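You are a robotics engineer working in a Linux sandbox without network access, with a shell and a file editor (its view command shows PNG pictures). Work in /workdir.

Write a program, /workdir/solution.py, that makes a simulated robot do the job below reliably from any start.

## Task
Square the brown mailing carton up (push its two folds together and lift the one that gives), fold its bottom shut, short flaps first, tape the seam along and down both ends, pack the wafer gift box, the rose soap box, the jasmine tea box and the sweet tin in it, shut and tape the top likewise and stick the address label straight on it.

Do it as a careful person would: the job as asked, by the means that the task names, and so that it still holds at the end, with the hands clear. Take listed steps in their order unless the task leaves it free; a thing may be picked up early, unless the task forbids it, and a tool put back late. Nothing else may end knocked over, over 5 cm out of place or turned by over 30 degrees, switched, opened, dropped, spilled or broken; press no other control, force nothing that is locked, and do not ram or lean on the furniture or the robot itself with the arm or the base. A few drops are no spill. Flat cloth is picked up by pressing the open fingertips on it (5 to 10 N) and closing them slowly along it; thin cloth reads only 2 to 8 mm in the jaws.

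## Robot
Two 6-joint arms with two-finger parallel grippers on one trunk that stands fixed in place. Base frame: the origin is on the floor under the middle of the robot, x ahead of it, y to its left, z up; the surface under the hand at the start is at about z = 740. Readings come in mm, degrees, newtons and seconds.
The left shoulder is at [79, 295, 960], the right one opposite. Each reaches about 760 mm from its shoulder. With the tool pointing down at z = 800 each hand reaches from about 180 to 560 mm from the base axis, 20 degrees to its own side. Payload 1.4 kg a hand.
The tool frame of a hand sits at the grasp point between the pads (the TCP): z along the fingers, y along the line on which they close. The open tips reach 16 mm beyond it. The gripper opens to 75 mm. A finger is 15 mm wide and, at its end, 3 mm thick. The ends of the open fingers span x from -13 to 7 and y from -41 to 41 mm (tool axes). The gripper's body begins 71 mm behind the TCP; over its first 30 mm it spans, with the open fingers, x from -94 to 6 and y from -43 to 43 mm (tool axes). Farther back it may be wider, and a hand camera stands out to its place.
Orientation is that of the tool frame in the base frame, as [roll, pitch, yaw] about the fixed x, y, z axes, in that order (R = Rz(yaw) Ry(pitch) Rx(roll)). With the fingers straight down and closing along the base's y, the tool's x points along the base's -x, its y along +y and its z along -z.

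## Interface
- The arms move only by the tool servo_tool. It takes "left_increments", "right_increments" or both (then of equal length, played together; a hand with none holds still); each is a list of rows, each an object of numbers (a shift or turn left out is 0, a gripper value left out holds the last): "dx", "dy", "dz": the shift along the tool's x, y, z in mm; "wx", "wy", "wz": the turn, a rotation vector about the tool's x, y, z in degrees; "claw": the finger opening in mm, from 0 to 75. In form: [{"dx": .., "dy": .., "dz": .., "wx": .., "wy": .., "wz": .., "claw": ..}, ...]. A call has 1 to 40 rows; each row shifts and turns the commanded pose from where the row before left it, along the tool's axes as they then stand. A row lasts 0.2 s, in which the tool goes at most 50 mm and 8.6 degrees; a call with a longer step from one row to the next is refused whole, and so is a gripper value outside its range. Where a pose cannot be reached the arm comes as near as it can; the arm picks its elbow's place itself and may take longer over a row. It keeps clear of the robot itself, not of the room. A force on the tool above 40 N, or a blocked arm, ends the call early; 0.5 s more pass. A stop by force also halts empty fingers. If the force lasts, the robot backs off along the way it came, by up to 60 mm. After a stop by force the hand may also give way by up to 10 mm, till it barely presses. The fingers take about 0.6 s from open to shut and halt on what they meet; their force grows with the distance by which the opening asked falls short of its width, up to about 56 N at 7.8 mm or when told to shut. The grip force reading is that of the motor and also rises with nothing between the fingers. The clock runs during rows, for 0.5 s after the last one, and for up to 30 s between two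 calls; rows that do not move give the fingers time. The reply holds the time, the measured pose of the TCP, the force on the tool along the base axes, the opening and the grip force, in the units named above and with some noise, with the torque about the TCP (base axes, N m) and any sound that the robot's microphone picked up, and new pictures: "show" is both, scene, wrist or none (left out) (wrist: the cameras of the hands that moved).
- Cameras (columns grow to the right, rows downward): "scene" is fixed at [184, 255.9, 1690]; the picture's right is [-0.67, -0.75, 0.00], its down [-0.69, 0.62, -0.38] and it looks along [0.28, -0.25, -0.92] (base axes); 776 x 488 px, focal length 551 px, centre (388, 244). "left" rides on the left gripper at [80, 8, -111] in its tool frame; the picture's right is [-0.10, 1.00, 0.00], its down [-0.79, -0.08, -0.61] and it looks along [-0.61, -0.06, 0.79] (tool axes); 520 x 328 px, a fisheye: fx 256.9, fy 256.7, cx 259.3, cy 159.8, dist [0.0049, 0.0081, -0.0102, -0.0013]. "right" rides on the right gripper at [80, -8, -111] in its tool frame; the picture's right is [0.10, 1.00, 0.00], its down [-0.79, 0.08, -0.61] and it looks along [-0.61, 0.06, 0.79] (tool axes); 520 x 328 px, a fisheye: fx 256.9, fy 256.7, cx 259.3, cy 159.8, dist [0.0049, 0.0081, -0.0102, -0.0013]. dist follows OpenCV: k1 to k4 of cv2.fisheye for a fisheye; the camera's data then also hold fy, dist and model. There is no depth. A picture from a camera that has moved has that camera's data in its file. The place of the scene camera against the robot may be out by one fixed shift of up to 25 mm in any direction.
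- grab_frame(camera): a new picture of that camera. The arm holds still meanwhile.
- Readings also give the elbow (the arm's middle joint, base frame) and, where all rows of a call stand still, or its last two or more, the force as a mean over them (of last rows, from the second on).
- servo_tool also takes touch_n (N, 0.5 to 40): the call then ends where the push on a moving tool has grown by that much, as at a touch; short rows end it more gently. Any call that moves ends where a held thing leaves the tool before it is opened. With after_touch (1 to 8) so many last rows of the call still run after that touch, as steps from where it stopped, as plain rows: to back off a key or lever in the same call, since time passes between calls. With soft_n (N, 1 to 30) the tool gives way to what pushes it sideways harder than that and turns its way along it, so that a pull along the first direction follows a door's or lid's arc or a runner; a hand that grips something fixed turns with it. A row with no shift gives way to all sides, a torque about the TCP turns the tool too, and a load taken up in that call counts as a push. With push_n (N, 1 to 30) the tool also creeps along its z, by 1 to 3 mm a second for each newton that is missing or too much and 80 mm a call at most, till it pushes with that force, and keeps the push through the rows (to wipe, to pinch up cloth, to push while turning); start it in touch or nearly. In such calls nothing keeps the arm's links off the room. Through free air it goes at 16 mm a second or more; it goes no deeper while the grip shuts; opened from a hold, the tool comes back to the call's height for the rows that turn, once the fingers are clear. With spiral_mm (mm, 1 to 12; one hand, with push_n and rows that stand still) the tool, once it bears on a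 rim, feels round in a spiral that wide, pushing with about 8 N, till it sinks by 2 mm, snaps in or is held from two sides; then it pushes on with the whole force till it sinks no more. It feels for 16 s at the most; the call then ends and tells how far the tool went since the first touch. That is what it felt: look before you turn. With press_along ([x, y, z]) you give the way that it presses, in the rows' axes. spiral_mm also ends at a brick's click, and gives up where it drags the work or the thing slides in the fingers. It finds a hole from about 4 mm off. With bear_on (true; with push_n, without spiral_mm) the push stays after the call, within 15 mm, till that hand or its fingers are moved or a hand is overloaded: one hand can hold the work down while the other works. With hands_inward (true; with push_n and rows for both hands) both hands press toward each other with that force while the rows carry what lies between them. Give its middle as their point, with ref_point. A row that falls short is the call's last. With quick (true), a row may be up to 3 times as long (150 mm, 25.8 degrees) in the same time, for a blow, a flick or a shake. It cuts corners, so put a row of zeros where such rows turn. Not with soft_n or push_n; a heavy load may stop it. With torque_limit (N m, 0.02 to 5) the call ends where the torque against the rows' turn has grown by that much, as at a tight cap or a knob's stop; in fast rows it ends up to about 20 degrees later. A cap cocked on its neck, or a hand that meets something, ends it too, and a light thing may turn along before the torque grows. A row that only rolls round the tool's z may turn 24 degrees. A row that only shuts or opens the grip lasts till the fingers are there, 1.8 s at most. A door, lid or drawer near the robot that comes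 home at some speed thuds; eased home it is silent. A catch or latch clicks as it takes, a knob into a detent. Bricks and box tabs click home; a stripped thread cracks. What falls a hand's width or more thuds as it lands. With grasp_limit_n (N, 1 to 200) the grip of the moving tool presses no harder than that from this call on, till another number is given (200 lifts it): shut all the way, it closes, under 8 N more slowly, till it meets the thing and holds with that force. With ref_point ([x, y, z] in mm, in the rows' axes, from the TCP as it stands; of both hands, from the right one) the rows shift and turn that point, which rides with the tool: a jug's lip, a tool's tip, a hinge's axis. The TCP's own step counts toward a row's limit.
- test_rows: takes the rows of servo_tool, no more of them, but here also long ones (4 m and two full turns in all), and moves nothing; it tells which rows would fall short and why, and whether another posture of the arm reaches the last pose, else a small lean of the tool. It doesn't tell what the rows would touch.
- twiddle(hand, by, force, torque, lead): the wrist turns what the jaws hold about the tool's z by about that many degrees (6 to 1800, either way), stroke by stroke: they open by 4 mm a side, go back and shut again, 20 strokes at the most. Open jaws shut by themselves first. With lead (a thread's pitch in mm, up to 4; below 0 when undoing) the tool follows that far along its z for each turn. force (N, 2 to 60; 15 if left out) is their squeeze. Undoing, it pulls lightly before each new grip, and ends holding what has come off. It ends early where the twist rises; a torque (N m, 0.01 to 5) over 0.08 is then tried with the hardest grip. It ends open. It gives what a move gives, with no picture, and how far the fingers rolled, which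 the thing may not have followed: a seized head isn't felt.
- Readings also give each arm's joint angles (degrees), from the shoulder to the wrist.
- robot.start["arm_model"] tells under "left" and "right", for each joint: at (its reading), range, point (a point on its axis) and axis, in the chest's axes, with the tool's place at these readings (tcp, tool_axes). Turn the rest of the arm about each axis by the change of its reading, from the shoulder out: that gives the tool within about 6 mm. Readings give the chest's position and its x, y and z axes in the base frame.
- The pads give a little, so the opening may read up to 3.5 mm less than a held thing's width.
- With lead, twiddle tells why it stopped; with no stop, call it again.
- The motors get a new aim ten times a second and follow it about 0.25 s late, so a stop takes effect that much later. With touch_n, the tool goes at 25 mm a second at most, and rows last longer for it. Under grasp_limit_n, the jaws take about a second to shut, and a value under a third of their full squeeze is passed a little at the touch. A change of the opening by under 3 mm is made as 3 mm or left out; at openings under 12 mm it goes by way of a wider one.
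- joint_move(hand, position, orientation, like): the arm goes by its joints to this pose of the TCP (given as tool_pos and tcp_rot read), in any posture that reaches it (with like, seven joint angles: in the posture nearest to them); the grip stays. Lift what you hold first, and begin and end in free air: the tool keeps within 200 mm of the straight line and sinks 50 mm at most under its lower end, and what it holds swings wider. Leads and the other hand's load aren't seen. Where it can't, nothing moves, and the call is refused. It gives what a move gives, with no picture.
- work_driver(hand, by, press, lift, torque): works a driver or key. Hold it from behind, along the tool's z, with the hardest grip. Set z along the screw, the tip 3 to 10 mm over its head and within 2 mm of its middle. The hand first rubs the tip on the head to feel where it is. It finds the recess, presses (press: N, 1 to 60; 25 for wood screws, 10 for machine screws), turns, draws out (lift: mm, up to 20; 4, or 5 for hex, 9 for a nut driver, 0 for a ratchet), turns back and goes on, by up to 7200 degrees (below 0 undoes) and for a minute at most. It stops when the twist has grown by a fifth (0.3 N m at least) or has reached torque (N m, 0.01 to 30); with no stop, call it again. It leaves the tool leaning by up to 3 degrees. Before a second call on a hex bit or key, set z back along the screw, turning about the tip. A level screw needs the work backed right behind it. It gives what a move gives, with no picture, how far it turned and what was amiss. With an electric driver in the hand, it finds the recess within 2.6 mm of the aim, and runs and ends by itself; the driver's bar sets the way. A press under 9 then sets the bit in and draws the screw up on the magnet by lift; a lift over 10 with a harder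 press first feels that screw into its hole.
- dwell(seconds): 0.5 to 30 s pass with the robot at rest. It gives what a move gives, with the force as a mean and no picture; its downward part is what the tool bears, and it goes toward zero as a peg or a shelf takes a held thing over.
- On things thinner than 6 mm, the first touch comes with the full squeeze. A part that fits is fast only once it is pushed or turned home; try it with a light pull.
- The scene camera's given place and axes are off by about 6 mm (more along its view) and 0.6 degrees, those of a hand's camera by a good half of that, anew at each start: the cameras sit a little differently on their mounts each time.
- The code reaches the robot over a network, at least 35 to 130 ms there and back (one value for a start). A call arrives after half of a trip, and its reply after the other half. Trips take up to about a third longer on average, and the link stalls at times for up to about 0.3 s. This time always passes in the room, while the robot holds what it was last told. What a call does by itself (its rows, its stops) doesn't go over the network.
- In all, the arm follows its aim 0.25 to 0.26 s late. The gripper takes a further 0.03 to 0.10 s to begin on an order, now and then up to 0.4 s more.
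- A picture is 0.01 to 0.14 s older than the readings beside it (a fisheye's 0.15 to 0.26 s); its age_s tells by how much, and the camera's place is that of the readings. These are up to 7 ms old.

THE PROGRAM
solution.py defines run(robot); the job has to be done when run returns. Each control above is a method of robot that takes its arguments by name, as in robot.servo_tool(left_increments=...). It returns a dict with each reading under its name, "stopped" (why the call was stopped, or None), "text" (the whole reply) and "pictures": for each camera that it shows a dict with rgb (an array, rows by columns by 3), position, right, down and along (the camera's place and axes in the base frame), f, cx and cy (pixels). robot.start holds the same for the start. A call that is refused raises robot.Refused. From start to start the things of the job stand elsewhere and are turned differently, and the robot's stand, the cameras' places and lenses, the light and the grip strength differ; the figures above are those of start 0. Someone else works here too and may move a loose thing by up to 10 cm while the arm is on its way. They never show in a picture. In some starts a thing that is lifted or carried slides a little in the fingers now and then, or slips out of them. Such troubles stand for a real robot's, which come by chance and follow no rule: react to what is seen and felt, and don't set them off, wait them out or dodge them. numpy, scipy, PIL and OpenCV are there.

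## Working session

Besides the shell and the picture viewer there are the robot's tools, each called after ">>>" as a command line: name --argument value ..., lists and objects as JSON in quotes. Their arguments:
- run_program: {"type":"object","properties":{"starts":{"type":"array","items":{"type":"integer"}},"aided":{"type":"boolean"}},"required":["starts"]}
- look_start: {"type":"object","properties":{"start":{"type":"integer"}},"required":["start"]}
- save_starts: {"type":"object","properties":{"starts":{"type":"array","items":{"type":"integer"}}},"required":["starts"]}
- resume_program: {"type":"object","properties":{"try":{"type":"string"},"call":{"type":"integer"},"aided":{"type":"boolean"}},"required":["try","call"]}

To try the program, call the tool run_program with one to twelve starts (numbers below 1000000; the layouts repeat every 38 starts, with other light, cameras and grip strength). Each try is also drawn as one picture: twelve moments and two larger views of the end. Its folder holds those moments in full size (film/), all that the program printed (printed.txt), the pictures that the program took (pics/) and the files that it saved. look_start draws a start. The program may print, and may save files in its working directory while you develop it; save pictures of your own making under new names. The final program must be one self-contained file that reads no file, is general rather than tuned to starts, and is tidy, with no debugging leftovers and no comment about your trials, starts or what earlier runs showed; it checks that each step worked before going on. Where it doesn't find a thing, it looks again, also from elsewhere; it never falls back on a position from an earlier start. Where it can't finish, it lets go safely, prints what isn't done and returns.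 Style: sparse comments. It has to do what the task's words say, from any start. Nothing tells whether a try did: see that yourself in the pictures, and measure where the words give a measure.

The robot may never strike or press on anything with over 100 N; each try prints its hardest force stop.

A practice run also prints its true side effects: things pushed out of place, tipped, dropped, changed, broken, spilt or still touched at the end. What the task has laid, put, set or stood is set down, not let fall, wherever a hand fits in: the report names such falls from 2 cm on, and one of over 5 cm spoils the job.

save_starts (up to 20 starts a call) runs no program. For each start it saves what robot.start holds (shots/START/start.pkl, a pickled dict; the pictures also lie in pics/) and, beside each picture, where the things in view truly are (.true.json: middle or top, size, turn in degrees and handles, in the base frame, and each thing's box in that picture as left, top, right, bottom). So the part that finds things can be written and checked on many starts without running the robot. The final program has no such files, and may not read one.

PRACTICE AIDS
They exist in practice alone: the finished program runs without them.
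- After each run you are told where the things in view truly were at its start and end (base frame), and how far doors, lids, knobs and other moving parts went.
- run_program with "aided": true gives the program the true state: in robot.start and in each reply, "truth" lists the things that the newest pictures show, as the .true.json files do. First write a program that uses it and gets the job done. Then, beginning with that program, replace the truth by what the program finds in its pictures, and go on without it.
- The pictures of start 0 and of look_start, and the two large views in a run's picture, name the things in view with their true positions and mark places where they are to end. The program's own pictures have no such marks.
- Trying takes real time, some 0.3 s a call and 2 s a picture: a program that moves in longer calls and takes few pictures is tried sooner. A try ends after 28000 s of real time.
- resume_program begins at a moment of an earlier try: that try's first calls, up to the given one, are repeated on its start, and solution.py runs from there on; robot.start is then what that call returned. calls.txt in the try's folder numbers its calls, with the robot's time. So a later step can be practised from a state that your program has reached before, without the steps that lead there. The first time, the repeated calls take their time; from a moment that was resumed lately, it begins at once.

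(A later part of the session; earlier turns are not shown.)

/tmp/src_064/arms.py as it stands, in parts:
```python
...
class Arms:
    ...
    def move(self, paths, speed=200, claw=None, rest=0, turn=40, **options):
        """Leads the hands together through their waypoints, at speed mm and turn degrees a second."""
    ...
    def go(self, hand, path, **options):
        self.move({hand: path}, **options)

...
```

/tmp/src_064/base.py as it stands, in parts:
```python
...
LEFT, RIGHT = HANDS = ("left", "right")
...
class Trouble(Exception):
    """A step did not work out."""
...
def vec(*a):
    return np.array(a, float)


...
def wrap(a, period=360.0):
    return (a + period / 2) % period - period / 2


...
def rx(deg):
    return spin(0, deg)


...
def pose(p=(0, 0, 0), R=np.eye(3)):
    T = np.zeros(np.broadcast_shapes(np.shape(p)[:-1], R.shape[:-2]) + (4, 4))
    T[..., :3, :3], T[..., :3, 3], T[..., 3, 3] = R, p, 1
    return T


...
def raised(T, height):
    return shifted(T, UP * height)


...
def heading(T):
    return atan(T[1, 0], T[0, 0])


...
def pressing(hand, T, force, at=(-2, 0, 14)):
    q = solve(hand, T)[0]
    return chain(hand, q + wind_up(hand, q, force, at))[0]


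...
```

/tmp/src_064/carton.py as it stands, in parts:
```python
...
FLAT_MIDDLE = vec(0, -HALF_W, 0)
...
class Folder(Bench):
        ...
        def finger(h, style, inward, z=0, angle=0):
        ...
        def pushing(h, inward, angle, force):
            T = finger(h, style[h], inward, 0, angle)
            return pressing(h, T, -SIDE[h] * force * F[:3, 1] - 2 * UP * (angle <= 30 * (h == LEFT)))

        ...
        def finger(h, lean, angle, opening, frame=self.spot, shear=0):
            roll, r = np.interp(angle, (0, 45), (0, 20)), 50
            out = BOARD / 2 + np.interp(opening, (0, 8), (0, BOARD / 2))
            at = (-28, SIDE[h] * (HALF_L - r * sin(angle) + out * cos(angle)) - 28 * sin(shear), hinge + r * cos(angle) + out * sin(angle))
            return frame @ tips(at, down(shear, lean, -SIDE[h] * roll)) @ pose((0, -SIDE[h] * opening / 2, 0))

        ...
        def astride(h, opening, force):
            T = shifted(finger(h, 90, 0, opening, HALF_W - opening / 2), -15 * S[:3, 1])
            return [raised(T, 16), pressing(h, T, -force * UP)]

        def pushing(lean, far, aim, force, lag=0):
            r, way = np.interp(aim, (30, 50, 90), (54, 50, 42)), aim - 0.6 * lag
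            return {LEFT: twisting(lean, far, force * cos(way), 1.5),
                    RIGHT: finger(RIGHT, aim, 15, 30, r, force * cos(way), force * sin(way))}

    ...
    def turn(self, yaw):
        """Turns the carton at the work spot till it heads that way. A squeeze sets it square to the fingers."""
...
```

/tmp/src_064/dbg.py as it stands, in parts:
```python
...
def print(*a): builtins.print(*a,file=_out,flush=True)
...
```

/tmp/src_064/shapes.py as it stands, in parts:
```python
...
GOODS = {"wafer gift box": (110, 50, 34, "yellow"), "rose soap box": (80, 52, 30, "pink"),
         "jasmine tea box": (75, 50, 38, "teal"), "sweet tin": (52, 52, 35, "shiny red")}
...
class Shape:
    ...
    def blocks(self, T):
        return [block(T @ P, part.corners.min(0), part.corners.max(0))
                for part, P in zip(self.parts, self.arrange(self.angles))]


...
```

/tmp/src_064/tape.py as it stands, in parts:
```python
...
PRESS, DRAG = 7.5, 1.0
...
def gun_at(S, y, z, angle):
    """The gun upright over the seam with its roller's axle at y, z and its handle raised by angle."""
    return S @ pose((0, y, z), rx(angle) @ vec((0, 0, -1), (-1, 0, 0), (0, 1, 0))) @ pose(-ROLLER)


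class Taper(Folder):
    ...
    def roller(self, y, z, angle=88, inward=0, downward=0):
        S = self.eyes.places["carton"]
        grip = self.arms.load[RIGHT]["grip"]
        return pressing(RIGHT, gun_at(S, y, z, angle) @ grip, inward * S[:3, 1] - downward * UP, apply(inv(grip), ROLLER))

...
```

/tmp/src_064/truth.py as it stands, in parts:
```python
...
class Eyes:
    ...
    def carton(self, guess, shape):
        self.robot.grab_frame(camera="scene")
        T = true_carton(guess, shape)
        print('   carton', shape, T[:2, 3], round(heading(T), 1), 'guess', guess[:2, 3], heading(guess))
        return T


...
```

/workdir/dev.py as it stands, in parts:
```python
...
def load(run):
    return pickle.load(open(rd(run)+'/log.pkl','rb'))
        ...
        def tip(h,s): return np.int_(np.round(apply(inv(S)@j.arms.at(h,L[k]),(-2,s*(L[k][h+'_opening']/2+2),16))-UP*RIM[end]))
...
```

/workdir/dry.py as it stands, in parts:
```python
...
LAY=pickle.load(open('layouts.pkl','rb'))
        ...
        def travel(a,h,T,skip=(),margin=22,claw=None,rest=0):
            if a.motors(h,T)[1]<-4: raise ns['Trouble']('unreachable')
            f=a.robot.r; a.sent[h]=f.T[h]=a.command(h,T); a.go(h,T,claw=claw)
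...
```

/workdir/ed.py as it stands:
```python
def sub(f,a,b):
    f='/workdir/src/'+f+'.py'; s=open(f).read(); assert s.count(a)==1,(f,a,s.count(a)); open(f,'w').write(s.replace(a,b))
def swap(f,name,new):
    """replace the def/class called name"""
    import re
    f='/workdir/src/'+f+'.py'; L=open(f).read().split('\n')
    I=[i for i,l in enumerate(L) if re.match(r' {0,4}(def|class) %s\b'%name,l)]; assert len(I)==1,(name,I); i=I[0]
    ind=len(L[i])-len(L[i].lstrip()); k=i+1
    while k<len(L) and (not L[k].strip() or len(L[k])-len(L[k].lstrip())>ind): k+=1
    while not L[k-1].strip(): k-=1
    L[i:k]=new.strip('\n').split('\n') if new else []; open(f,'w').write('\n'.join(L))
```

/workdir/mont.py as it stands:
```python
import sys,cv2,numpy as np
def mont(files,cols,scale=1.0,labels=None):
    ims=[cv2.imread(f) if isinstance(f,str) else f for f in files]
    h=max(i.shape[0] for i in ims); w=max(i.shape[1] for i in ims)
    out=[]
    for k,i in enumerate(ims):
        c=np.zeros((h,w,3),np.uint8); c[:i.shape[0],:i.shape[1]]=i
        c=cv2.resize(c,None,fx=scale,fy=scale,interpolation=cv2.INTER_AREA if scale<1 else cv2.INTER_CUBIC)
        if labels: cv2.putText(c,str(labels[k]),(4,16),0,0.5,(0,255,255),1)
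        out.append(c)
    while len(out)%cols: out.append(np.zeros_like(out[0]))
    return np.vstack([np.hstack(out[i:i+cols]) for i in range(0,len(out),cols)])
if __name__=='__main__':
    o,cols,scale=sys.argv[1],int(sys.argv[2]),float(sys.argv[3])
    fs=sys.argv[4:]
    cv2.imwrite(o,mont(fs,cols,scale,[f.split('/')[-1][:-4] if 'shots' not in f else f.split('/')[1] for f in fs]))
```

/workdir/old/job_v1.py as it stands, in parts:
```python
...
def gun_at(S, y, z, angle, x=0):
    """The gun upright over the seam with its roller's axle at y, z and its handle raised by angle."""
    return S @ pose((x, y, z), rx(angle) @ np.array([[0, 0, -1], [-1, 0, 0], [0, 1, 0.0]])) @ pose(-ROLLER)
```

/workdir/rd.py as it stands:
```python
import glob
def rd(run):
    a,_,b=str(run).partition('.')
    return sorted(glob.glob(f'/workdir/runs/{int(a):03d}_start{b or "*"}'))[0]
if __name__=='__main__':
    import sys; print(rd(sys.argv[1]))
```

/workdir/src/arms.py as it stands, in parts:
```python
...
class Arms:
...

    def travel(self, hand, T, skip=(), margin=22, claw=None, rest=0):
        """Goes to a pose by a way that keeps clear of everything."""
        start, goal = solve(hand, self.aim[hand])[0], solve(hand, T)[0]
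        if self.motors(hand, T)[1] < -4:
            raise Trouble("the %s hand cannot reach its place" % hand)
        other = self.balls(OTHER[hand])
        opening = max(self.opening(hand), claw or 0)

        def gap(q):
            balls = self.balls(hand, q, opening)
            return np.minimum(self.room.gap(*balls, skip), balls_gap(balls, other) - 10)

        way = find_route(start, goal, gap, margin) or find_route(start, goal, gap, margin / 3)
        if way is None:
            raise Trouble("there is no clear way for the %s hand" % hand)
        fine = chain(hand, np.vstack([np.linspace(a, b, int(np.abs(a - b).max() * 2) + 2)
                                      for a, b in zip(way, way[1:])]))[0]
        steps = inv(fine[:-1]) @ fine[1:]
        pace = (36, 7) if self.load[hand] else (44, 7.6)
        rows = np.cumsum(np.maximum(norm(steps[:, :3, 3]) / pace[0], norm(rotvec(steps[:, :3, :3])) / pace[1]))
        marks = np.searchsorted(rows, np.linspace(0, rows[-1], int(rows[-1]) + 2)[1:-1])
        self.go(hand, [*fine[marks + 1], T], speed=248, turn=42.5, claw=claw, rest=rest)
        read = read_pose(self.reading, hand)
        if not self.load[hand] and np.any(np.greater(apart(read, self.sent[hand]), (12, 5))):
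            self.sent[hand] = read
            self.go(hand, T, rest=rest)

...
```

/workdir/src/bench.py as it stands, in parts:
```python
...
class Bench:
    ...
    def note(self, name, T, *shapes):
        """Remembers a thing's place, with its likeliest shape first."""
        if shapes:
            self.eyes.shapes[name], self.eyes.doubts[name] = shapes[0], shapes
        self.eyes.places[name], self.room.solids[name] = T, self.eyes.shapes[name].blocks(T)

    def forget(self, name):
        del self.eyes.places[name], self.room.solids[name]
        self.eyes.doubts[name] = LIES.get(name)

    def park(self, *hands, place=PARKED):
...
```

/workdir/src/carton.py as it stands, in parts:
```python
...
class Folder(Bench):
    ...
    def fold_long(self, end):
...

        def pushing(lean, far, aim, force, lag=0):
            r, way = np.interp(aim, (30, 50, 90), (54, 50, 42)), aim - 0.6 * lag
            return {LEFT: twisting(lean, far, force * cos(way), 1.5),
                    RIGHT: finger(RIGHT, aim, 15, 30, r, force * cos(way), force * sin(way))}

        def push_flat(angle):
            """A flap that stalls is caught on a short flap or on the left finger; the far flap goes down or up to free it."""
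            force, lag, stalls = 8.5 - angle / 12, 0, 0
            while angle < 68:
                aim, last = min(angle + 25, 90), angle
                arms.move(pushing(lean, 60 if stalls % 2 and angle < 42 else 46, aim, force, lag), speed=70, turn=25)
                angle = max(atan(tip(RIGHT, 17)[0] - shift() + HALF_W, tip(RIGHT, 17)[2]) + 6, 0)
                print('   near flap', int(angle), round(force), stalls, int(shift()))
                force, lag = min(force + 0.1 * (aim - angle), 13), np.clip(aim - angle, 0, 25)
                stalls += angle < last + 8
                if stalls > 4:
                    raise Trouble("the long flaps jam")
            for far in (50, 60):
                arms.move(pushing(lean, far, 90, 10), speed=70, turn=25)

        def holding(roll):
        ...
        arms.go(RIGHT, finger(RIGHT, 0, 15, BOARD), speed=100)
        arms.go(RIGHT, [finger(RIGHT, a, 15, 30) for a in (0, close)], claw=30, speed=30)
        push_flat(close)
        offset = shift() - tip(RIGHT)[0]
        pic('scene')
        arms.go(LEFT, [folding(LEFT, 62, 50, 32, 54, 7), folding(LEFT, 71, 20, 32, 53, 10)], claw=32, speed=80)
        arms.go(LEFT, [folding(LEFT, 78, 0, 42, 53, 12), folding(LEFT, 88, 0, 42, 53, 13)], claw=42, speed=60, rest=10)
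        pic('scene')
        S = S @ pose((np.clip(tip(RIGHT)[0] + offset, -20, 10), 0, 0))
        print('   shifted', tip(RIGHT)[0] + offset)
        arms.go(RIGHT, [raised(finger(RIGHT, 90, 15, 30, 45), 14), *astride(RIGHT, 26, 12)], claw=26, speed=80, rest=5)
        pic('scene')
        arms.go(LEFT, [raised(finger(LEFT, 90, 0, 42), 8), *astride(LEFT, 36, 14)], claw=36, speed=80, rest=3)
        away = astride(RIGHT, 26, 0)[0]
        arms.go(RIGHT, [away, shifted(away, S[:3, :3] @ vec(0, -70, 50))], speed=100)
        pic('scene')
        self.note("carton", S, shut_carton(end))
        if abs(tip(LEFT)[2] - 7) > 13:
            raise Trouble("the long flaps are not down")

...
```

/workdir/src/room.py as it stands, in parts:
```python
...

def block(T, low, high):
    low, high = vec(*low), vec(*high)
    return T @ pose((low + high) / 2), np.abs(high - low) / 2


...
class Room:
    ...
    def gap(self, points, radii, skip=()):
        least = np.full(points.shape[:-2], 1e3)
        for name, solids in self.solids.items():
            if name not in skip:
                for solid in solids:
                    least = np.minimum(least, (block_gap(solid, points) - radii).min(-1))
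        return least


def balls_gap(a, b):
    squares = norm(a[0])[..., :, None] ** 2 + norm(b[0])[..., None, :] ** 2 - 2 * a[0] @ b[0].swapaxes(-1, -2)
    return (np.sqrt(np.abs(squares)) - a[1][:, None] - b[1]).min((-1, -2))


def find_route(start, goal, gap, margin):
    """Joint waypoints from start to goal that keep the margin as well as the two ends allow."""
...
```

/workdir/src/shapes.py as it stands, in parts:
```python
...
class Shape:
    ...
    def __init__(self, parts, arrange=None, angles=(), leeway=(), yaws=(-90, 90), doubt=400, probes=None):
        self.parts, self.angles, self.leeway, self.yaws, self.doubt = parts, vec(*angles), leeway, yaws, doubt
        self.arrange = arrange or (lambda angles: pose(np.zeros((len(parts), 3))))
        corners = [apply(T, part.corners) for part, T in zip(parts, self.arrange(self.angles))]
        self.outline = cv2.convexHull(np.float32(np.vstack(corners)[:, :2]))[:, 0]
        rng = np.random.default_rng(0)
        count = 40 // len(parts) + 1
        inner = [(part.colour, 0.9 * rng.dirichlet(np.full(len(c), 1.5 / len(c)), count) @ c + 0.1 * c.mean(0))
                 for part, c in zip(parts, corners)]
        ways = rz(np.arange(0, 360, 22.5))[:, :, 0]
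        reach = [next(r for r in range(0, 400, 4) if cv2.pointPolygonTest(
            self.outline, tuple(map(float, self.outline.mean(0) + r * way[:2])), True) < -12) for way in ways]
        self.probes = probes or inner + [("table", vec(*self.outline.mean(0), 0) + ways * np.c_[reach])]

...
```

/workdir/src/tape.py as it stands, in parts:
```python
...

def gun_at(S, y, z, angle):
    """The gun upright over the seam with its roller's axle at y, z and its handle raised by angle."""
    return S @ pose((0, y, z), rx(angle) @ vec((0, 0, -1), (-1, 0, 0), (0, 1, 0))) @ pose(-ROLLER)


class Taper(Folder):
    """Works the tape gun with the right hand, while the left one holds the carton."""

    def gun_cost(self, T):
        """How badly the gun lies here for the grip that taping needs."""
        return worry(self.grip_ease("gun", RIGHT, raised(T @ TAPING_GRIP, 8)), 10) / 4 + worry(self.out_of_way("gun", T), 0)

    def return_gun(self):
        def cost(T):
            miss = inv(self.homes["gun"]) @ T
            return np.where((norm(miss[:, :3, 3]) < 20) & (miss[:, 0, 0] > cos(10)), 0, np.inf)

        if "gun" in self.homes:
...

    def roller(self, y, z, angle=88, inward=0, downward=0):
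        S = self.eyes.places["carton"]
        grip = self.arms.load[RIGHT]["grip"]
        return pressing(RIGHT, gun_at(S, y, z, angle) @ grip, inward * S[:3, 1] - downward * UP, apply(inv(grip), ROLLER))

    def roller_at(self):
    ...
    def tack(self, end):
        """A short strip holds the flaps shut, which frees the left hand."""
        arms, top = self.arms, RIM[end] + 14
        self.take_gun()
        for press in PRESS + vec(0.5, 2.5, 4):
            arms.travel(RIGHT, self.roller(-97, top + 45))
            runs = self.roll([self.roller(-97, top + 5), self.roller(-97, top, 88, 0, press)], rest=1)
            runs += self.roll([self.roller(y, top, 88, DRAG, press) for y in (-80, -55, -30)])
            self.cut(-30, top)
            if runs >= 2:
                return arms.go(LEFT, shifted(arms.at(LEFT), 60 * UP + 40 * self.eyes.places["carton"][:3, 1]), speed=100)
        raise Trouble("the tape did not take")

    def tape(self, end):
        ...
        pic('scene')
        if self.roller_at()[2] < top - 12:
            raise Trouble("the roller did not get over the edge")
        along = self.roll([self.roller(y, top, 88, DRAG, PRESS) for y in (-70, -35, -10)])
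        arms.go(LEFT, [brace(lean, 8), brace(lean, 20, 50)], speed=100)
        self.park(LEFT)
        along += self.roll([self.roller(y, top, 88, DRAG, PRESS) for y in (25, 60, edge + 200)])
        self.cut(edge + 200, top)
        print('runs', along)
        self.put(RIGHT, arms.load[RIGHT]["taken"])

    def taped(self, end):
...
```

View /workdir/v/a.png

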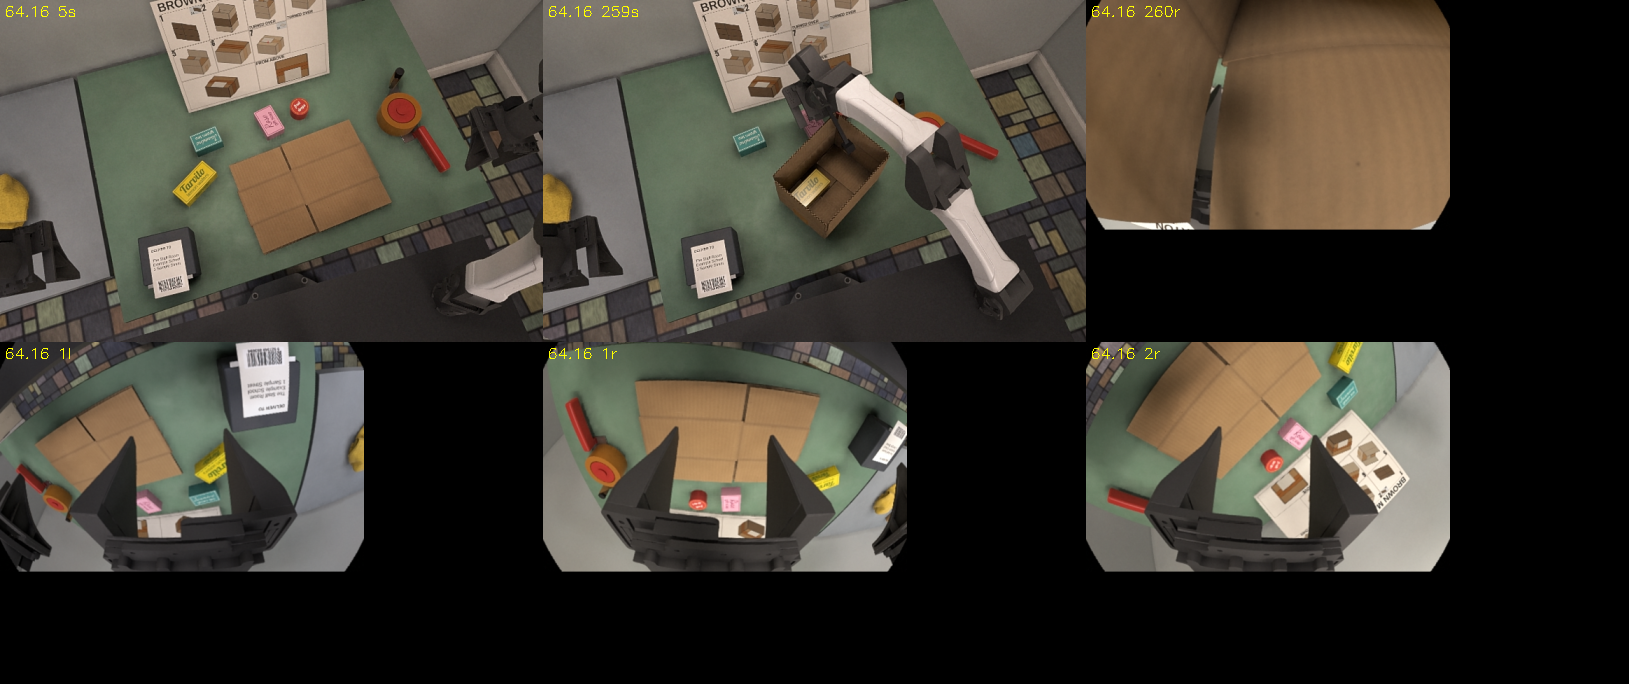

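```bash
cd /workdir && cat src/pack.py src/label.py; cat dry.py; cat dall.sh
```

```text
# ---------------------------------------------------------------- packing

# Side (left, right), and how far along the seam the good and the fingers are from the carton's middle.
SLOTS = {"wafer gift box": (1, 50, 43), "rose soap box": (-1, 64, 48),
         "jasmine tea box": (1, 58, 46), "sweet tin": (-1, 48, 48)}


class Packer(Taper):
    """Puts the goods into the open carton with the right hand, whose wrist only fits in along the far wall."""

    def packing_grip(self, name, yaw):
        """The hand only fits into the carton with its camera's side raised."""
        _, middle, fingers = SLOTS[name]
        return pose(R=rz(yaw)) @ tips((middle - fingers, 0, GOODS[name][2] - 15), down(0, -fingers / 2.05))

    def packing_eases(self, name, T):
        return self.grip_ease(name, RIGHT, T[..., None, :, :] @ self.packing_grip(name, LIES[name][0].turns))

    def good_cost(self, name, T):
        """How badly a good lies here for being taken straight into the carton."""
        return worry(self.packing_eases(name, T).max(-1))

    def way_in(self, name):
        """From above the carton's middle, where the flaps leave most room, down to the good's place."""
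        def path(tilt):
            side, y, _ = SLOTS[name]
            x, y, z, roll = vec((tilt, y - 20, 205, tilt), (tilt, y - 17, 150, 0.7 * tilt), (5, y - 10, 100, 4),
                                (24, y - 5, 72, 17), (36, y, 54, 20), (36, y, 17, 22)).T
            return self.eyes.places["carton"] @ pose(np.c_[x, side * y, z], ry(-roll)) @ self.packing_grip(name, -90 * side)

        return choose(map(path, (8, 14, 20)), lambda way: self.arms.ease(RIGHT, way, ("carton",)), "reach into the carton")

    def inside(self, name):
        """Whether a patch of the good's colour shows in the carton, from afar or else from above either end."""
        points = apply(self.eyes.places["carton"], np.mgrid[-70:71:5, -100:101:5, 35:36].T[0])
        for slot in (None, *list(SLOTS)[:2]):
            if slot:
                self.arms.travel(RIGHT, self.way_in(slot)[0], claw=75, rest=1)
            shown = self.eyes.view(RIGHT if slot else "scene").evidence(GOODS[name][3], points)
            print('   inside', name, slot, ndimage.uniform_filter(shown, 5, mode="constant").max())
            if ndimage.uniform_filter(shown, 5, mode="constant").max() > 0.65:
                return True
        self.park(RIGHT)
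        return False

    def pack(self, name):
        def plan(T):
            eases = self.packing_eases(name, T)
            if eases.max() < -4:
                raise Trouble("the %s has been moved" % name)
            return RIGHT, self.packing_grip(name, LIES[name][0].turns[eases.argmax()]), 60

        arms = self.arms
        self.look_round()
        if name not in self.eyes.places:
            self.carton()
            if self.inside(name):
                return True
            self.look(name)
        self.bring(name, lambda T: self.good_cost(name, T))
        self.turn(heading(self.packing_spot()))
        path = self.way_in(name)
        self.pick(name, plan)
        arms.travel(RIGHT, path[0])
        with suppress(Trouble):
            arms.go(RIGHT, path[1:-1], speed=90)
            arms.go(RIGHT, path[-1], speed=60, rest=1)
        print('   at', (inv(self.eyes.places["carton"]) @ arms.at(RIGHT))[:3, 3], 'for', (inv(self.eyes.places["carton"]) @ path[-1])[:3, 3])
        pic('scene', RIGHT)
        height = arms.at(RIGHT)[2, 3]
        if height < path[-1, 2, 3] + 48:
            arms.load[RIGHT] = None
            arms.grip(RIGHT, GOODS[name][1] + 7)
        arms.go(RIGHT, [T for T in path[:0:-1] if T[2, 3] > height + 5] + [path[0]], speed=120)
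        if arms.load[RIGHT]:
            raise Trouble("the %s does not go in" % name)


# ---------------------------------------------------------------- labelling
# A label's frame lies in its middle, with x along it and away from the end that is gripped.

LABEL_ON_FEEDER = pose((-26, 0, 75.5))
TAB = 38.0
LABEL = slab((-57.5, -38.5, -1), (57.5, 38.5, 0), "white", **TOP_ONLY)
LABEL_BEYOND_TAB = slab((-TAB / 2, -38.5, -1), (57.5, 38.5, 0), "white", only=(0, 1, 2), **TOP_ONLY)


def label_grip(tilt, slant, bend=None, opening=0):
    """The fingers at the label's free end, which the lower one has bent up that far."""
    bend = tilt if bend is None else bend
    edge = vec(-TAB / 2 - TAB * cos(bend), 0, TAB * sin(bend))
    return pose(edge, ry(tilt - 90)) @ tips((opening / 2, 0, -19), down(90, slant))


class Labeller(Packer):
    """Takes the label from its feeder with the left hand, and sticks it on along the seam."""

    label_pressed = False

    def label_place(self):
        return self.eyes.places["carton"] @ pose((-22, 0, RIM["top"] + BOARD), rz(-90))

    def laying(self, slant):
        """The hand's way while the label settles from its far end on."""
        return [self.label_place() @ pose((50 * (1 - cos(a)), 0, 2 * TAB * sin(a) + z)) @ label_grip(45, slant)
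                for a, z in ((52, 45), (52, 5), (35, 0), (18, 0), (0, -2))]

    def label_near(self, L):
        """By how much the label lies off this place in x, y and angle, or None if it does not lie there."""
        views = [self.eyes.view(camera) for camera in ("scene", *HANDS)]
        off, count, share = fit(views, [LABEL], lambda x: (L @ pose((x[0], x[1], 1), rz(x[2])))[None], (0, 0, 0), (25, 25, 15))
        print('   label', off, count, share)
        return off if count > 15 and share > 0.55 else None

    def label_hold(self, slant):
        """The slant and the shift at which the label is seen to sit in the fingers, or None."""
        def place(x):
            return (self.arms.at(LEFT) @ inv(label_grip(x[1], x[0]) @ pose(x[2:])))[None]

        views = [self.eyes.view(camera) for camera in ("scene", RIGHT)]
        x, count, share = fit(views, [LABEL_BEYOND_TAB], place, (slant, -10, 0, 0, 0), (20, 12, 8, 3, 8))
        print('   label held', x, count, share)
        return (x[0], x[2:] * (1, 0, 0.5)) if count > 15 and share > 0.65 else None

    def take_label(self):
        arms = self.arms

        def way(L, tilt, slant):
            wide = min(1.1 * tilt, 75)
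            under = label_grip(tilt, slant, 0, wide)
            return L @ np.array([shifted(under, (-25, 0, 50)), shifted(under, (-22, 0, 2)), under,
                                 shifted(label_grip(tilt, slant), (15, 0, 90))])

        def plan(L):
            return choose(product((45, 55, 65), (0, 15, -15, 30, -30)), lambda o: min(
                arms.ease(LEFT, way(L, *o), ("feeder",), 60), arms.ease(LEFT, self.laying(o[1]), ("carton",), 0)), "take the label", 4)

        L = self.look("feeder") @ LABEL_ON_FEEDER
        if self.label_near(L) is None:
            raise Trouble("the label is not on its feeder")
        for _ in range(4):
            arms.travel(LEFT, way(L, *plan(L))[0], claw=75, rest=1)
            L = self.look("feeder", ("scene", LEFT)) @ LABEL_ON_FEEDER
            tilt, slant = plan(L)
            above, before, under, lifted = way(L, tilt, slant)
            if near(above, arms.aim[LEFT], 25, 20):
                break
        wide = min(1.1 * tilt, 75)
        arms.go(LEFT, above, claw=wide)
        arms.settle(LEFT, before)
        lag = (arms.aim[LEFT] - before)[:3, 3] / 2
        arms.go(LEFT, shifted(under, lag), speed=50)
        pic(LEFT)
        for share in (0.35, 0.75):
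            arms.go(LEFT, shifted(L @ label_grip(tilt, slant, tilt * share, wide * (1 - share)), lag), claw=wide * (1 - share))
        arms.go(LEFT, shifted(L @ label_grip(tilt, slant), lag), claw=0, rest=4, grasp_limit_n=7)
        arms.grip(LEFT, 0, grasp_limit_n=200)
        arms.go(LEFT, lifted, speed=50)
        balls = vec(*product((-20, 20), (-5,), (35, 65, 95), (22,)))
        arms.load[LEFT] = dict(name="label", balls=balls, weight=0, middle=(0, 0, 0), width=0, slant=slant)

    def dab(self, x, y=0, force=6):
        T = self.label_place() @ tips((x, y, 0), down(90, 8, 22))
        return [raised(T, 14), pressing(RIGHT, T, -force * UP)]

    def lay_label(self):
        """The glue holds on to the finger too, so the right hand keeps the label down while the left one lets go."""
        arms, L, load = self.arms, self.label_place(), self.arms.load[LEFT]
        arms.travel(LEFT, self.laying(load["slant"])[0], rest=3)
        hold = self.label_hold(load["slant"])
        if hold is None:
            self.park(LEFT)
            if self.label_near(self.eyes.places["feeder"] @ LABEL_ON_FEEDER) is not None:
                arms.load[LEFT] = None
                raise Trouble("the label did not come off its feeder")
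        slant, shift = hold or (load["slant"], (0, 0, 0))
        path = self.laying(slant) @ pose(shift)
        arms.travel(LEFT, path[0])
        arms.go(LEFT, path[1:], speed=50, rest=1)
        arms.load[LEFT] = None
        arms.travel(RIGHT, raised(self.dab(22)[0], 25), claw=0)
        arms.go(RIGHT, self.dab(22, 0, 10), speed=60, rest=1)
        arms.grip(LEFT, 14)
        arms.go(LEFT, [shifted(path[-1], L[:3, :3] @ vec(x, 0, z)) for x, z in ((-25, -6), (-70, 0))], speed=40)
        arms.go(LEFT, raised(arms.aim[LEFT], 50))
        arms.go(RIGHT, self.dab(22)[0], speed=80)

    def press_label(self, off=(0, 0)):
        spots = [(47, 0), (9, 0), (-9, 0), (-28, 0), (-46, 0), *product((-42, 0, 42), (-25, 25))]
        self.arms.travel(RIGHT, raised(self.dab(*spots[0])[0], 10), claw=0)
        for spot in spots:
            above, pressed = self.dab(*np.add(spot, off[:2]))
            self.arms.go(RIGHT, [above, pressed, pressed, pressed, pressed, above], speed=80)
        self.arms.go(RIGHT, raised(above, 40))
        self.label_pressed = True

    def label(self):
        self.turn(WORK_YAW)
        off = None if self.arms.load[LEFT] else self.label_near(self.label_place())
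        if off is None:
            if not self.arms.load[LEFT]:
                self.take_label()
            self.lay_label()
            self.press_label()
        elif not self.label_pressed:
            self.press_label(off)
        elif abs(off[2]) > 6:
            raise Trouble("the label is askew")
        else:
            return True
import sys,pickle,io,json,re,numpy as np
FAST=__import__('os').environ.get('FAST')
LAY=pickle.load(open('layouts.pkl','rb'))
src=open('solution.py').read().replace("_out=open('out.txt','w')","import io; _out=io.StringIO()").replace("pickle.dump(P.log,open('log.pkl','wb'))","pass")
for a in('flat - span() < 21','abs(tip(LEFT)[2] - 7) > 13','self.roller_at()[2] < top - 12'): src=src.replace(a,'False')
src=src.replace('edge = self.roller_at()[1] + 4','edge = wall + 4')
src=re.sub(r'angle = max\(atan\(tip.*','angle = aim',src)
src=src.replace('tip(RIGHT)[0] + offset','-5')
def dry(s,spot=None):
    ns={}; exec(compile(src,'solution.py','exec'),ns); lay=dict(LAY[s%38]); table=lay.pop('table')
    class Fake:
        Refused=type('Refused',(Exception,),{})
        def __init__(f):
            f.start=dict(pickle.load(open(f'shots/{s%38}/start.pkl','rb')))
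            if ns['STATE']: f.start=pickle.loads(ns['base64'].b64decode(ns['STATE']))['reading']
            f.o=dict(f.start,stopped=None,text='',pictures={},heard='rip '*9+'snap'); f.T={h:ns['read_pose'](f.o,h) for h in('left','right')}
        def servo_tool(f,**k):
            for h in f.T:
                rows=k.get(h+'_increments',[]); worst=99
                for r in rows:
                    d=[r['dx'],r['dy'],r['dz']]; w=[r['wx'],r['wy'],r['wz']]
                    assert np.linalg.norm(d)<=50 and np.linalg.norm(w)<=8.6,(d,w)
                    f.T[h]=f.T[h]@ns['pose'](d,ns['turned'](w)); worst=min(worst,ns['solve'](h,f.T[h])[1])
                    if 'claw' in r:
                        fr=sys._getframe(); wd=0
                        while fr and not wd: wd=fr.f_locals['shape'].width if fr.f_code.co_name=='pick' else 0; fr=fr.f_back
                        f.o[h+'_opening']=r['claw'] or wd or 3
                if rows: n=len(rows)
                if worst<-1: ns['print']('DRY out of reach',h,round(worst,1),len(ns['P'].log))
                f.o[h+'_tool_pos']=f.T[h][:3,3]; f.o[h+'_tcp_rot']=ns['Rotation'].from_matrix(f.T[h][:3,:3]).as_euler('xyz',degrees=True)
            f.o['t']=round(f.o['t']+n*.2+.6,1)
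            return dict(f.o)
        def grab_frame(f,**k): return dict(f.o)
        dwell=test_rows=grab_frame
    def stock(j,r): j.eyes.places.update(lay); j.eyes.table=table
    ns['Bench'].take_stock=stock
    ns['Bench'].glance=lambda j,n,c=0,guess=None:dict(T=j.eyes.places[n],angles=j.eyes.shapes[n].angles,share=1,count=100)
    ns['Labeller'].label_hold=lambda j,s:(s,(0,0,0)); ns['Labeller'].label_near=lambda j,L:np.zeros(3) if j.label_pressed or L[2,3]<830 else None
    ns['Packer'].inside=lambda j,n:True
    tp=ns['Taper'].tape
    def tape(j,end): tp(j,end); j.strips=getattr(j,'strips',0)+1
    ns['Taper'].tape=tape; ns['Taper'].taped=lambda j,end:(True,True,j.strips%2==0)
    ns['steps'].__defaults__=(99,1)
    if FAST:
        def travel(a,h,T,skip=(),margin=22,claw=None,rest=0):
            if a.motors(h,T)[1]<-4: raise ns['Trouble']('unreachable')
            f=a.robot.r; a.sent[h]=f.T[h]=a.command(h,T); a.go(h,T,claw=claw)
        ns['Arms'].travel=travel
    if spot: ns['Folder'].find_spot=lambda j:setattr(j,'spot',ns['placed'](*spot))
    if 'DRY' in ns: ns['DRY'](ns)
    ns['run'](Fake()); j=ns['P'].job
    return ns['_out'].getvalue()+'spot %s'%(None if j.spot is None else j.spot[:2,3])
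if __name__=='__main__':
    if len(sys.argv)==2:
        t=dry(int(sys.argv[1])).split('\n')
        print('\n'.join(l[:200] for l in t if not l.startswith(('#','      gun')))); print([l for l in t if l.startswith('#')][-1:])
    else:
        for s in sys.argv[2:]:
            t=dry(int(s)).split('\n')
            print(s,t[-1],'steps',sum(l.startswith('===') and ' done ' in l for l in t),'|',*dict.fromkeys([re.sub(r'\s+',' ',l).replace('chose','')[:70 if 'ease' in l or 'TR' in l or 'shift' in l else 34]+' |' for l in t if re.search(r'^DRY|TROUBLE|Error|^      ease \w+ -|shift.*cost ([5-9]|\d\d|inf)|chose [a-z ]+ (-|[01]\.)',l) and 'chose fetch' not in l]),flush=True)
export OMP_NUM_THREADS=1; cd /workdir
L=${@:-$(seq 0 37)}; A=$(echo $L | tr ' ' '\n' | awk 'NR%2'); B=$(echo $L | tr ' ' '\n' | awk '!(NR%2)')
python3 dry.py s $A > /tmp/d1.txt 2>&1 & python3 dry.py s $B > /tmp/d2.txt 2>&1; wait; sort -n /tmp/d1.txt /tmp/d2.txt
```

```bash
cd /workdir && export OMP_NUM_THREADS=1; grep -n "travel(.*skip\|travel(.*margin\|travel(.*(\"" src/*.py | head
cat > /tmp/e.py <<'E'
from ed import *
sub('carton','''        def pushing(lean, far, aim, force, lag=0):''','''        def pushing(lean, far, aim, force, lag=0, opening=30):''')
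sub('carton','RIGHT: finger(RIGHT, aim, 15, 30, r, force','RIGHT: finger(RIGHT, aim, 15, opening, r, force')
sub('carton','''            for far in (50, 60):
                arms.move(pushing(lean, far, 90, 10), speed=70, turn=25)
''','''            for far, opening in ((50, 30), (60, 14)):
                arms.move(pushing(lean, far, 90, 10, 0, opening), claw={RIGHT: opening}, speed=70, turn=25)
''')
sub('carton','''        S = S @ pose((np.clip(tip(RIGHT)[0] + offset, -20, 10), 0, 0))
        print('   shifted', tip(RIGHT)[0] + offset)
        arms.go(RIGHT, [raised(finger(RIGHT, 90, 15, 30, 45), 14), *astride(RIGHT, 26, 12)], claw=26, speed=80, rest=5)
''','''        print('   shifted', tip(RIGHT)[0] + offset)
        S, level = S @ pose((np.clip(tip(RIGHT)[0] + offset, -20, 10), 0, 0)), tip(RIGHT, 9)[2]
        arms.go(RIGHT, raised(finger(RIGHT, 90, 15, 14, 42), 14), speed=100)
        arms.go(RIGHT, astride(RIGHT, 26, 12), claw=26, speed=80, rest=5)
        proud = tip(RIGHT)[2] - level
        print('   proud', proud)
''')
sub('carton','if abs(tip(LEFT)[2] - 7) > 13:','if abs(tip(LEFT)[2] - 7) > 13 or proud > 7:')
sub('tape','''    return S @ pose((0, y, z), rx(angle)''','''    return S @ pose((x, y, z), rx(angle)''')
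sub('tape','''def gun_at(S, y, z, angle):
    """The gun upright over the seam with its roller's axle at y, z and its handle raised by angle."""''','''def gun_at(S, x, y, z, angle):
    """The gun upright over the seam with its roller's middle at x, y, z and its handle raised by angle."""''')
sub('tape','''    def roller(self, y, z, angle=88, inward=0, downward=0):
        S = self.eyes.places["carton"]
        grip = self.arms.load[RIGHT]["grip"]
        return pressing(RIGHT, gun_at(S, y, z, angle) @ grip,''','''    def roller(self, y, z, angle=88, inward=0, downward=0):
        """Where the tape has not taken, the roller was beside the seam, so the aim goes to either side in turn."""
        S, grip = self.eyes.places["carton"], self.arms.load[RIGHT]["grip"]
        T = gun_at(S, (5, 16, -6)[self.misses % 3], y, z, angle) @ grip
        return pressing(RIGHT, T,''')
sub('tape','''    """Works the tape gun with the right hand, while the left one holds the carton."""
''','''    """Works the tape gun with the right hand, while the left one holds the carton."""

    misses = 0
''')
sub('tape','''        for press in PRESS + vec(0.5, 2.5, 4):''','''        for press in PRESS + vec(0.5, 1.5, 2.5):''')
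sub('tape','''[:3, 1]), speed=100)
        raise Trouble("the tape did not take")''','''[:3, 1]), speed=100)
            self.misses += 1
        raise Trouble("the tape did not take")''')
sub('tape','''        print('runs', along)
''','''        print('runs', along)
        self.misses = 0 if along > 1 else self.misses + 1
''')
sub('room','if name not in skip:','if not name.startswith(tuple(skip)):')
sub('arms','def travel(self, hand, T, skip=(), margin=22, claw=None, rest=0):','def travel(self, hand, T, claw=None, rest=0):')
sub('arms','self.room.gap(*balls, skip), balls_gap(balls, other) - 10)','self.room.gap(*balls, [HOLLOW]), balls_gap(balls, other) - 10)')
sub('arms','find_route(start, goal, gap, margin) or find_route(start, goal, gap, margin / 3)','find_route(start, goal, gap, 22) or find_route(start, goal, gap, 7)')
sub('room','''def block(T, low, high):''','''HOLLOW = "carton's inside"


def block(T, low, high):''')
sub('bench','''self.eyes.shapes[name].blocks(T)

''','''self.eyes.shapes[name].blocks(T)
        if name == "carton":
            corners = self.eyes.shapes[name].corners
            self.room.solids[HOLLOW] = [block(T, corners.min(0) + 12, corners.max(0) - 12)]

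''')
sub('shapes','''        self.outline = cv2.convexHull(np.float32(np.vstack(corners)[:, :2]))[:, 0]
''','''        self.corners = np.vstack(corners)
        self.outline = cv2.convexHull(np.float32(self.corners[:, :2]))[:, 0]
''')
s=open('dry.py').read().replace("'abs(tip(LEFT)[2] - 7) > 13'","'abs(tip(LEFT)[2] - 7) > 13 or proud > 7'"); open('dry.py','w').write(s)
E
python3 - < /tmp/e.py; grep -h "^runs " runs/06[1-4]*/out.txt | sort | uniq -c; cat > /tmp/e.py <<'E'
from dev import *
for s in range(38):
    l=LAY[s]; print(s,*['%s(%d,%d,%d)'%(n[:3],*(l[n]@pose(FLAT_MIDDLE*(n=='flat carton')))[:2,3],heading(l[n]) if n=='gun' else wrap(heading(l[n]),180)) for n in ('flat carton','gun','feeder',*GOODS,'leaflet') if n in l])
E
python3 - < /tmp/e.py
```

```text
src/arms.py:121:    def travel(self, hand, T, skip=(), margin=22, claw=None, rest=0):
     70 runs 4
      3 runs 5
0 fla(363,-69,-17) gun(500,-383,11) fee(402,352,4) waf(612,263,-21) ros(601,-78,15) jas(581,135,31) swe(616,22,54) lea(789,-26,0)
1 fla(354,-98,-21) gun(367,-546,-6) fee(378,193,-14) waf(701,30,-76) ros(573,-183,32) jas(590,-70,21) swe(511,-354,-75) lea(730,-321,-14)
2 fla(365,-57,3) gun(402,-397,13) fee(305,269,3) waf(474,210,-13) ros(538,-20,-85) jas(597,94,45) swe(561,-122,66)
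3 fla(245,-213,-47) gun(71,-527,-21) fee(312,125,-29) waf(483,93,-33) ros(651,-125,55) jas(475,-54,59) swe(542,-131,-7) lea(569,-411,-26)
4 fla(438,8,-9) gun(600,-273,28) fee(361,327,19) waf(492,330,-74) ros(676,389,18) jas(601,262,-59) swe(631,-37,40)
5 fla(447,53,9) gun(514,-275,19) fee(351,373,9) waf(289,255,18) ros(657,-80,24) jas(636,124,67) swe(696,37,28) lea(849,115,9)
6 fla(445,-43,-9) gun(514,-357,20) fee(433,266,-6) waf(629,241,-81) ros(648,-42,-74) jas(652,75,-7) swe(621,-165,54) lea(827,-3,-4)
7 fla(384,-120,-8) gun(395,-455,-5) fee(398,178,-29) waf(737,199,33) ros(740,75,64) jas(661,4,-11) swe(584,-119,10) lea(753,-323,-9)
8 fla(331,-7,-12) gun(347,-395,-12) fee(398,275,8) waf(562,222,35) ros(528,-236,2) jas(536,-5,42) swe(594,-145,17) lea(749,-158,-9)
9 fla(375,-250,-14) gun(367,-520,-2) fee(447,182,14) waf(592,66,60) ros(573,-224,-71) jas(608,-101,11) swe(551,-351,-40)
10 fla(422,-87,-3) gun(467,-380,-6) fee(394,263,-38) waf(601,211,52) ros(645,-67,85) jas(635,29,15) swe(622,-186,-28)
11 fla(422,14,26) gun(472,-353,17) fee(373,286,8) waf(513,354,68) ros(645,24,60) jas(642,232,45) swe(660,-108,-59) lea(836,50,0)
12 fla(464,-211,-22) gun(521,-511,-12) fee(511,133,-27) waf(704,218,27) ros(712,-156,16) jas(675,2,-38) swe(678,-277,11) lea(865,-295,-9)
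13 fla(343,-131,-19) gun(385,-443,11) fee(328,253,11) waf(586,162,8) ros(567,-90,81) jas(594,47,83) swe(542,-308,81) lea(764,-188,-1)
14 fla(418,-67,-13) gun(588,-256,6) fee(317,365,18) waf(444,327,-89) ros(619,59,72) jas(620,340,-67) swe(690,-77,54)
15 fla(505,61,2) gun(636,-282,6) fee(416,363,31) waf(673,319,11) ros(696,52,82) jas(728,166,-26) swe(636,-153,18)
16 fla(407,-115,6) gun(490,-425,9) fee(310,262,-2) waf(482,168,-56) ros(600,-61,13) jas(589,115,-81) swe(617,-152,-59) lea(802,-63,2)
17 fla(460,9,-6) gun(638,-330,10) fee(489,321,21) waf(664,377,11) ros(687,110,-67) jas(692,289,36) swe(735,-140,65)
18 fla(454,-117,2) gun(537,-476,2) fee(468,239,-10) waf(659,250,56) ros(683,-125,46) jas(709,78,89) swe(655,-288,-72) lea(913,-121,-1)
19 fla(387,-93,12) gun(517,-447,13) fee(414,236,8) waf(557,242,71) ros(641,-75,-89) jas(625,68,8) swe(599,-232,71)
20 fla(309,-270,-28) gun(209,-505,-23) fee(435,63,-63) waf(519,-77,50) ros(691,-105,14) jas(529,-284,38) swe(565,-192,50) lea(588,-506,-31)
21 fla(405,-157,-15) gun(399,-432,-12) fee(445,184,-40) waf(717,167,-40) ros(582,66,-78) jas(706,-41,-23) swe(567,-321,5) lea(787,-331,-14)
22 fla(388,-27,7) gun(440,-357,16) fee(304,294,7) waf(538,355,-66) ros(593,25,-87) jas(552,198,-15) swe(600,-132,80)
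23 fla(406,-89,-21) gun(411,-486,-16) fee(411,185,-18) waf(543,246,68) ros(632,39,-44) jas(609,-133,-87) swe(549,-298,-28) lea(760,-258,-20)
24 fla(444,-132,10) gun(407,-396,11) fee(309,282,2) waf(622,361,-41) ros(607,-6,-51) jas(347,155,-4) swe(642,-119,-24) lea(792,22,0)
25 fla(390,-182,-33) gun(274,-524,-17) fee(466,145,2) waf(598,23,-15) ros(592,-191,45) jas(683,-58,56) swe(504,-378,59) lea(719,-362,-31)
26 fla(369,-145,7) gun(405,-392,6) fee(435,191,-24) waf(621,178,-5) ros(608,27,64) jas(553,-94,23) swe(562,-182,-16) lea(757,-134,-9)
27 fla(397,-186,3) gun(457,-464,11) fee(368,263,-8) waf(608,229,62) ros(608,-177,-5) jas(591,-55,-50) swe(630,-274,-2) lea(800,-97,-1)
28 fla(449,-95,22) gun(443,-484,0) fee(436,210,-29) waf(622,267,48) ros(683,138,-30) jas(668,-55,-39) swe(642,-299,6) lea(834,-200,-9)
29 fla(453,-118,-5) gun(434,-455,5) fee(440,212,-4) waf(689,221,-36) ros(647,-58,-37) jas(654,109,-11) swe(629,-300,24) lea(849,-159,-5)
30 fla(355,-159,-43) gun(416,-414,4) fee(362,222,6) waf(546,292,41) ros(596,-92,88) jas(591,151,49) swe(556,-269,33) lea(770,-112,-11)
31 fla(378,-3,-16) gun(513,-307,16) fee(330,349,3) waf(450,381,-75) ros(589,109,-14) jas(638,371,20) swe(616,-54,-73)
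32 fla(395,-13,0) gun(431,-402,-4) fee(379,294,4) waf(616,277,-63) ros(606,22,8) jas(590,-148,50) swe(579,-304,80) lea(787,7,-5)
33 fla(490,-111,-10) gun(449,-446,0) fee(502,221,-10) waf(750,189,-70) ros(678,-165,23) jas(728,-65,34) swe(681,-258,57)
34 fla(349,-15,0) gun(507,-339,-9) fee(301,285,23) waf(521,312,-89) ros(611,-18,-41) jas(679,271,24) swe(568,-200,-70)
35 fla(422,-77,-4) gun(411,-414,6) fee(403,254,-4) waf(528,251,78) ros(658,-63,-35) jas(656,37,-59) swe(623,-199,-83) lea(820,-110,-4)
36 fla(403,-118,0) gun(441,-410,3) fee(348,214,5) waf(541,242,86) ros(638,15,-20) jas(642,120,-44) swe(616,-143,-77)
37 fla(358,-38,8) gun(416,-368,17) fee(268,282,8) waf(563,56,-9) ros(596,-41,89) jas(523,253,-62) swe(610,-156,28)
```

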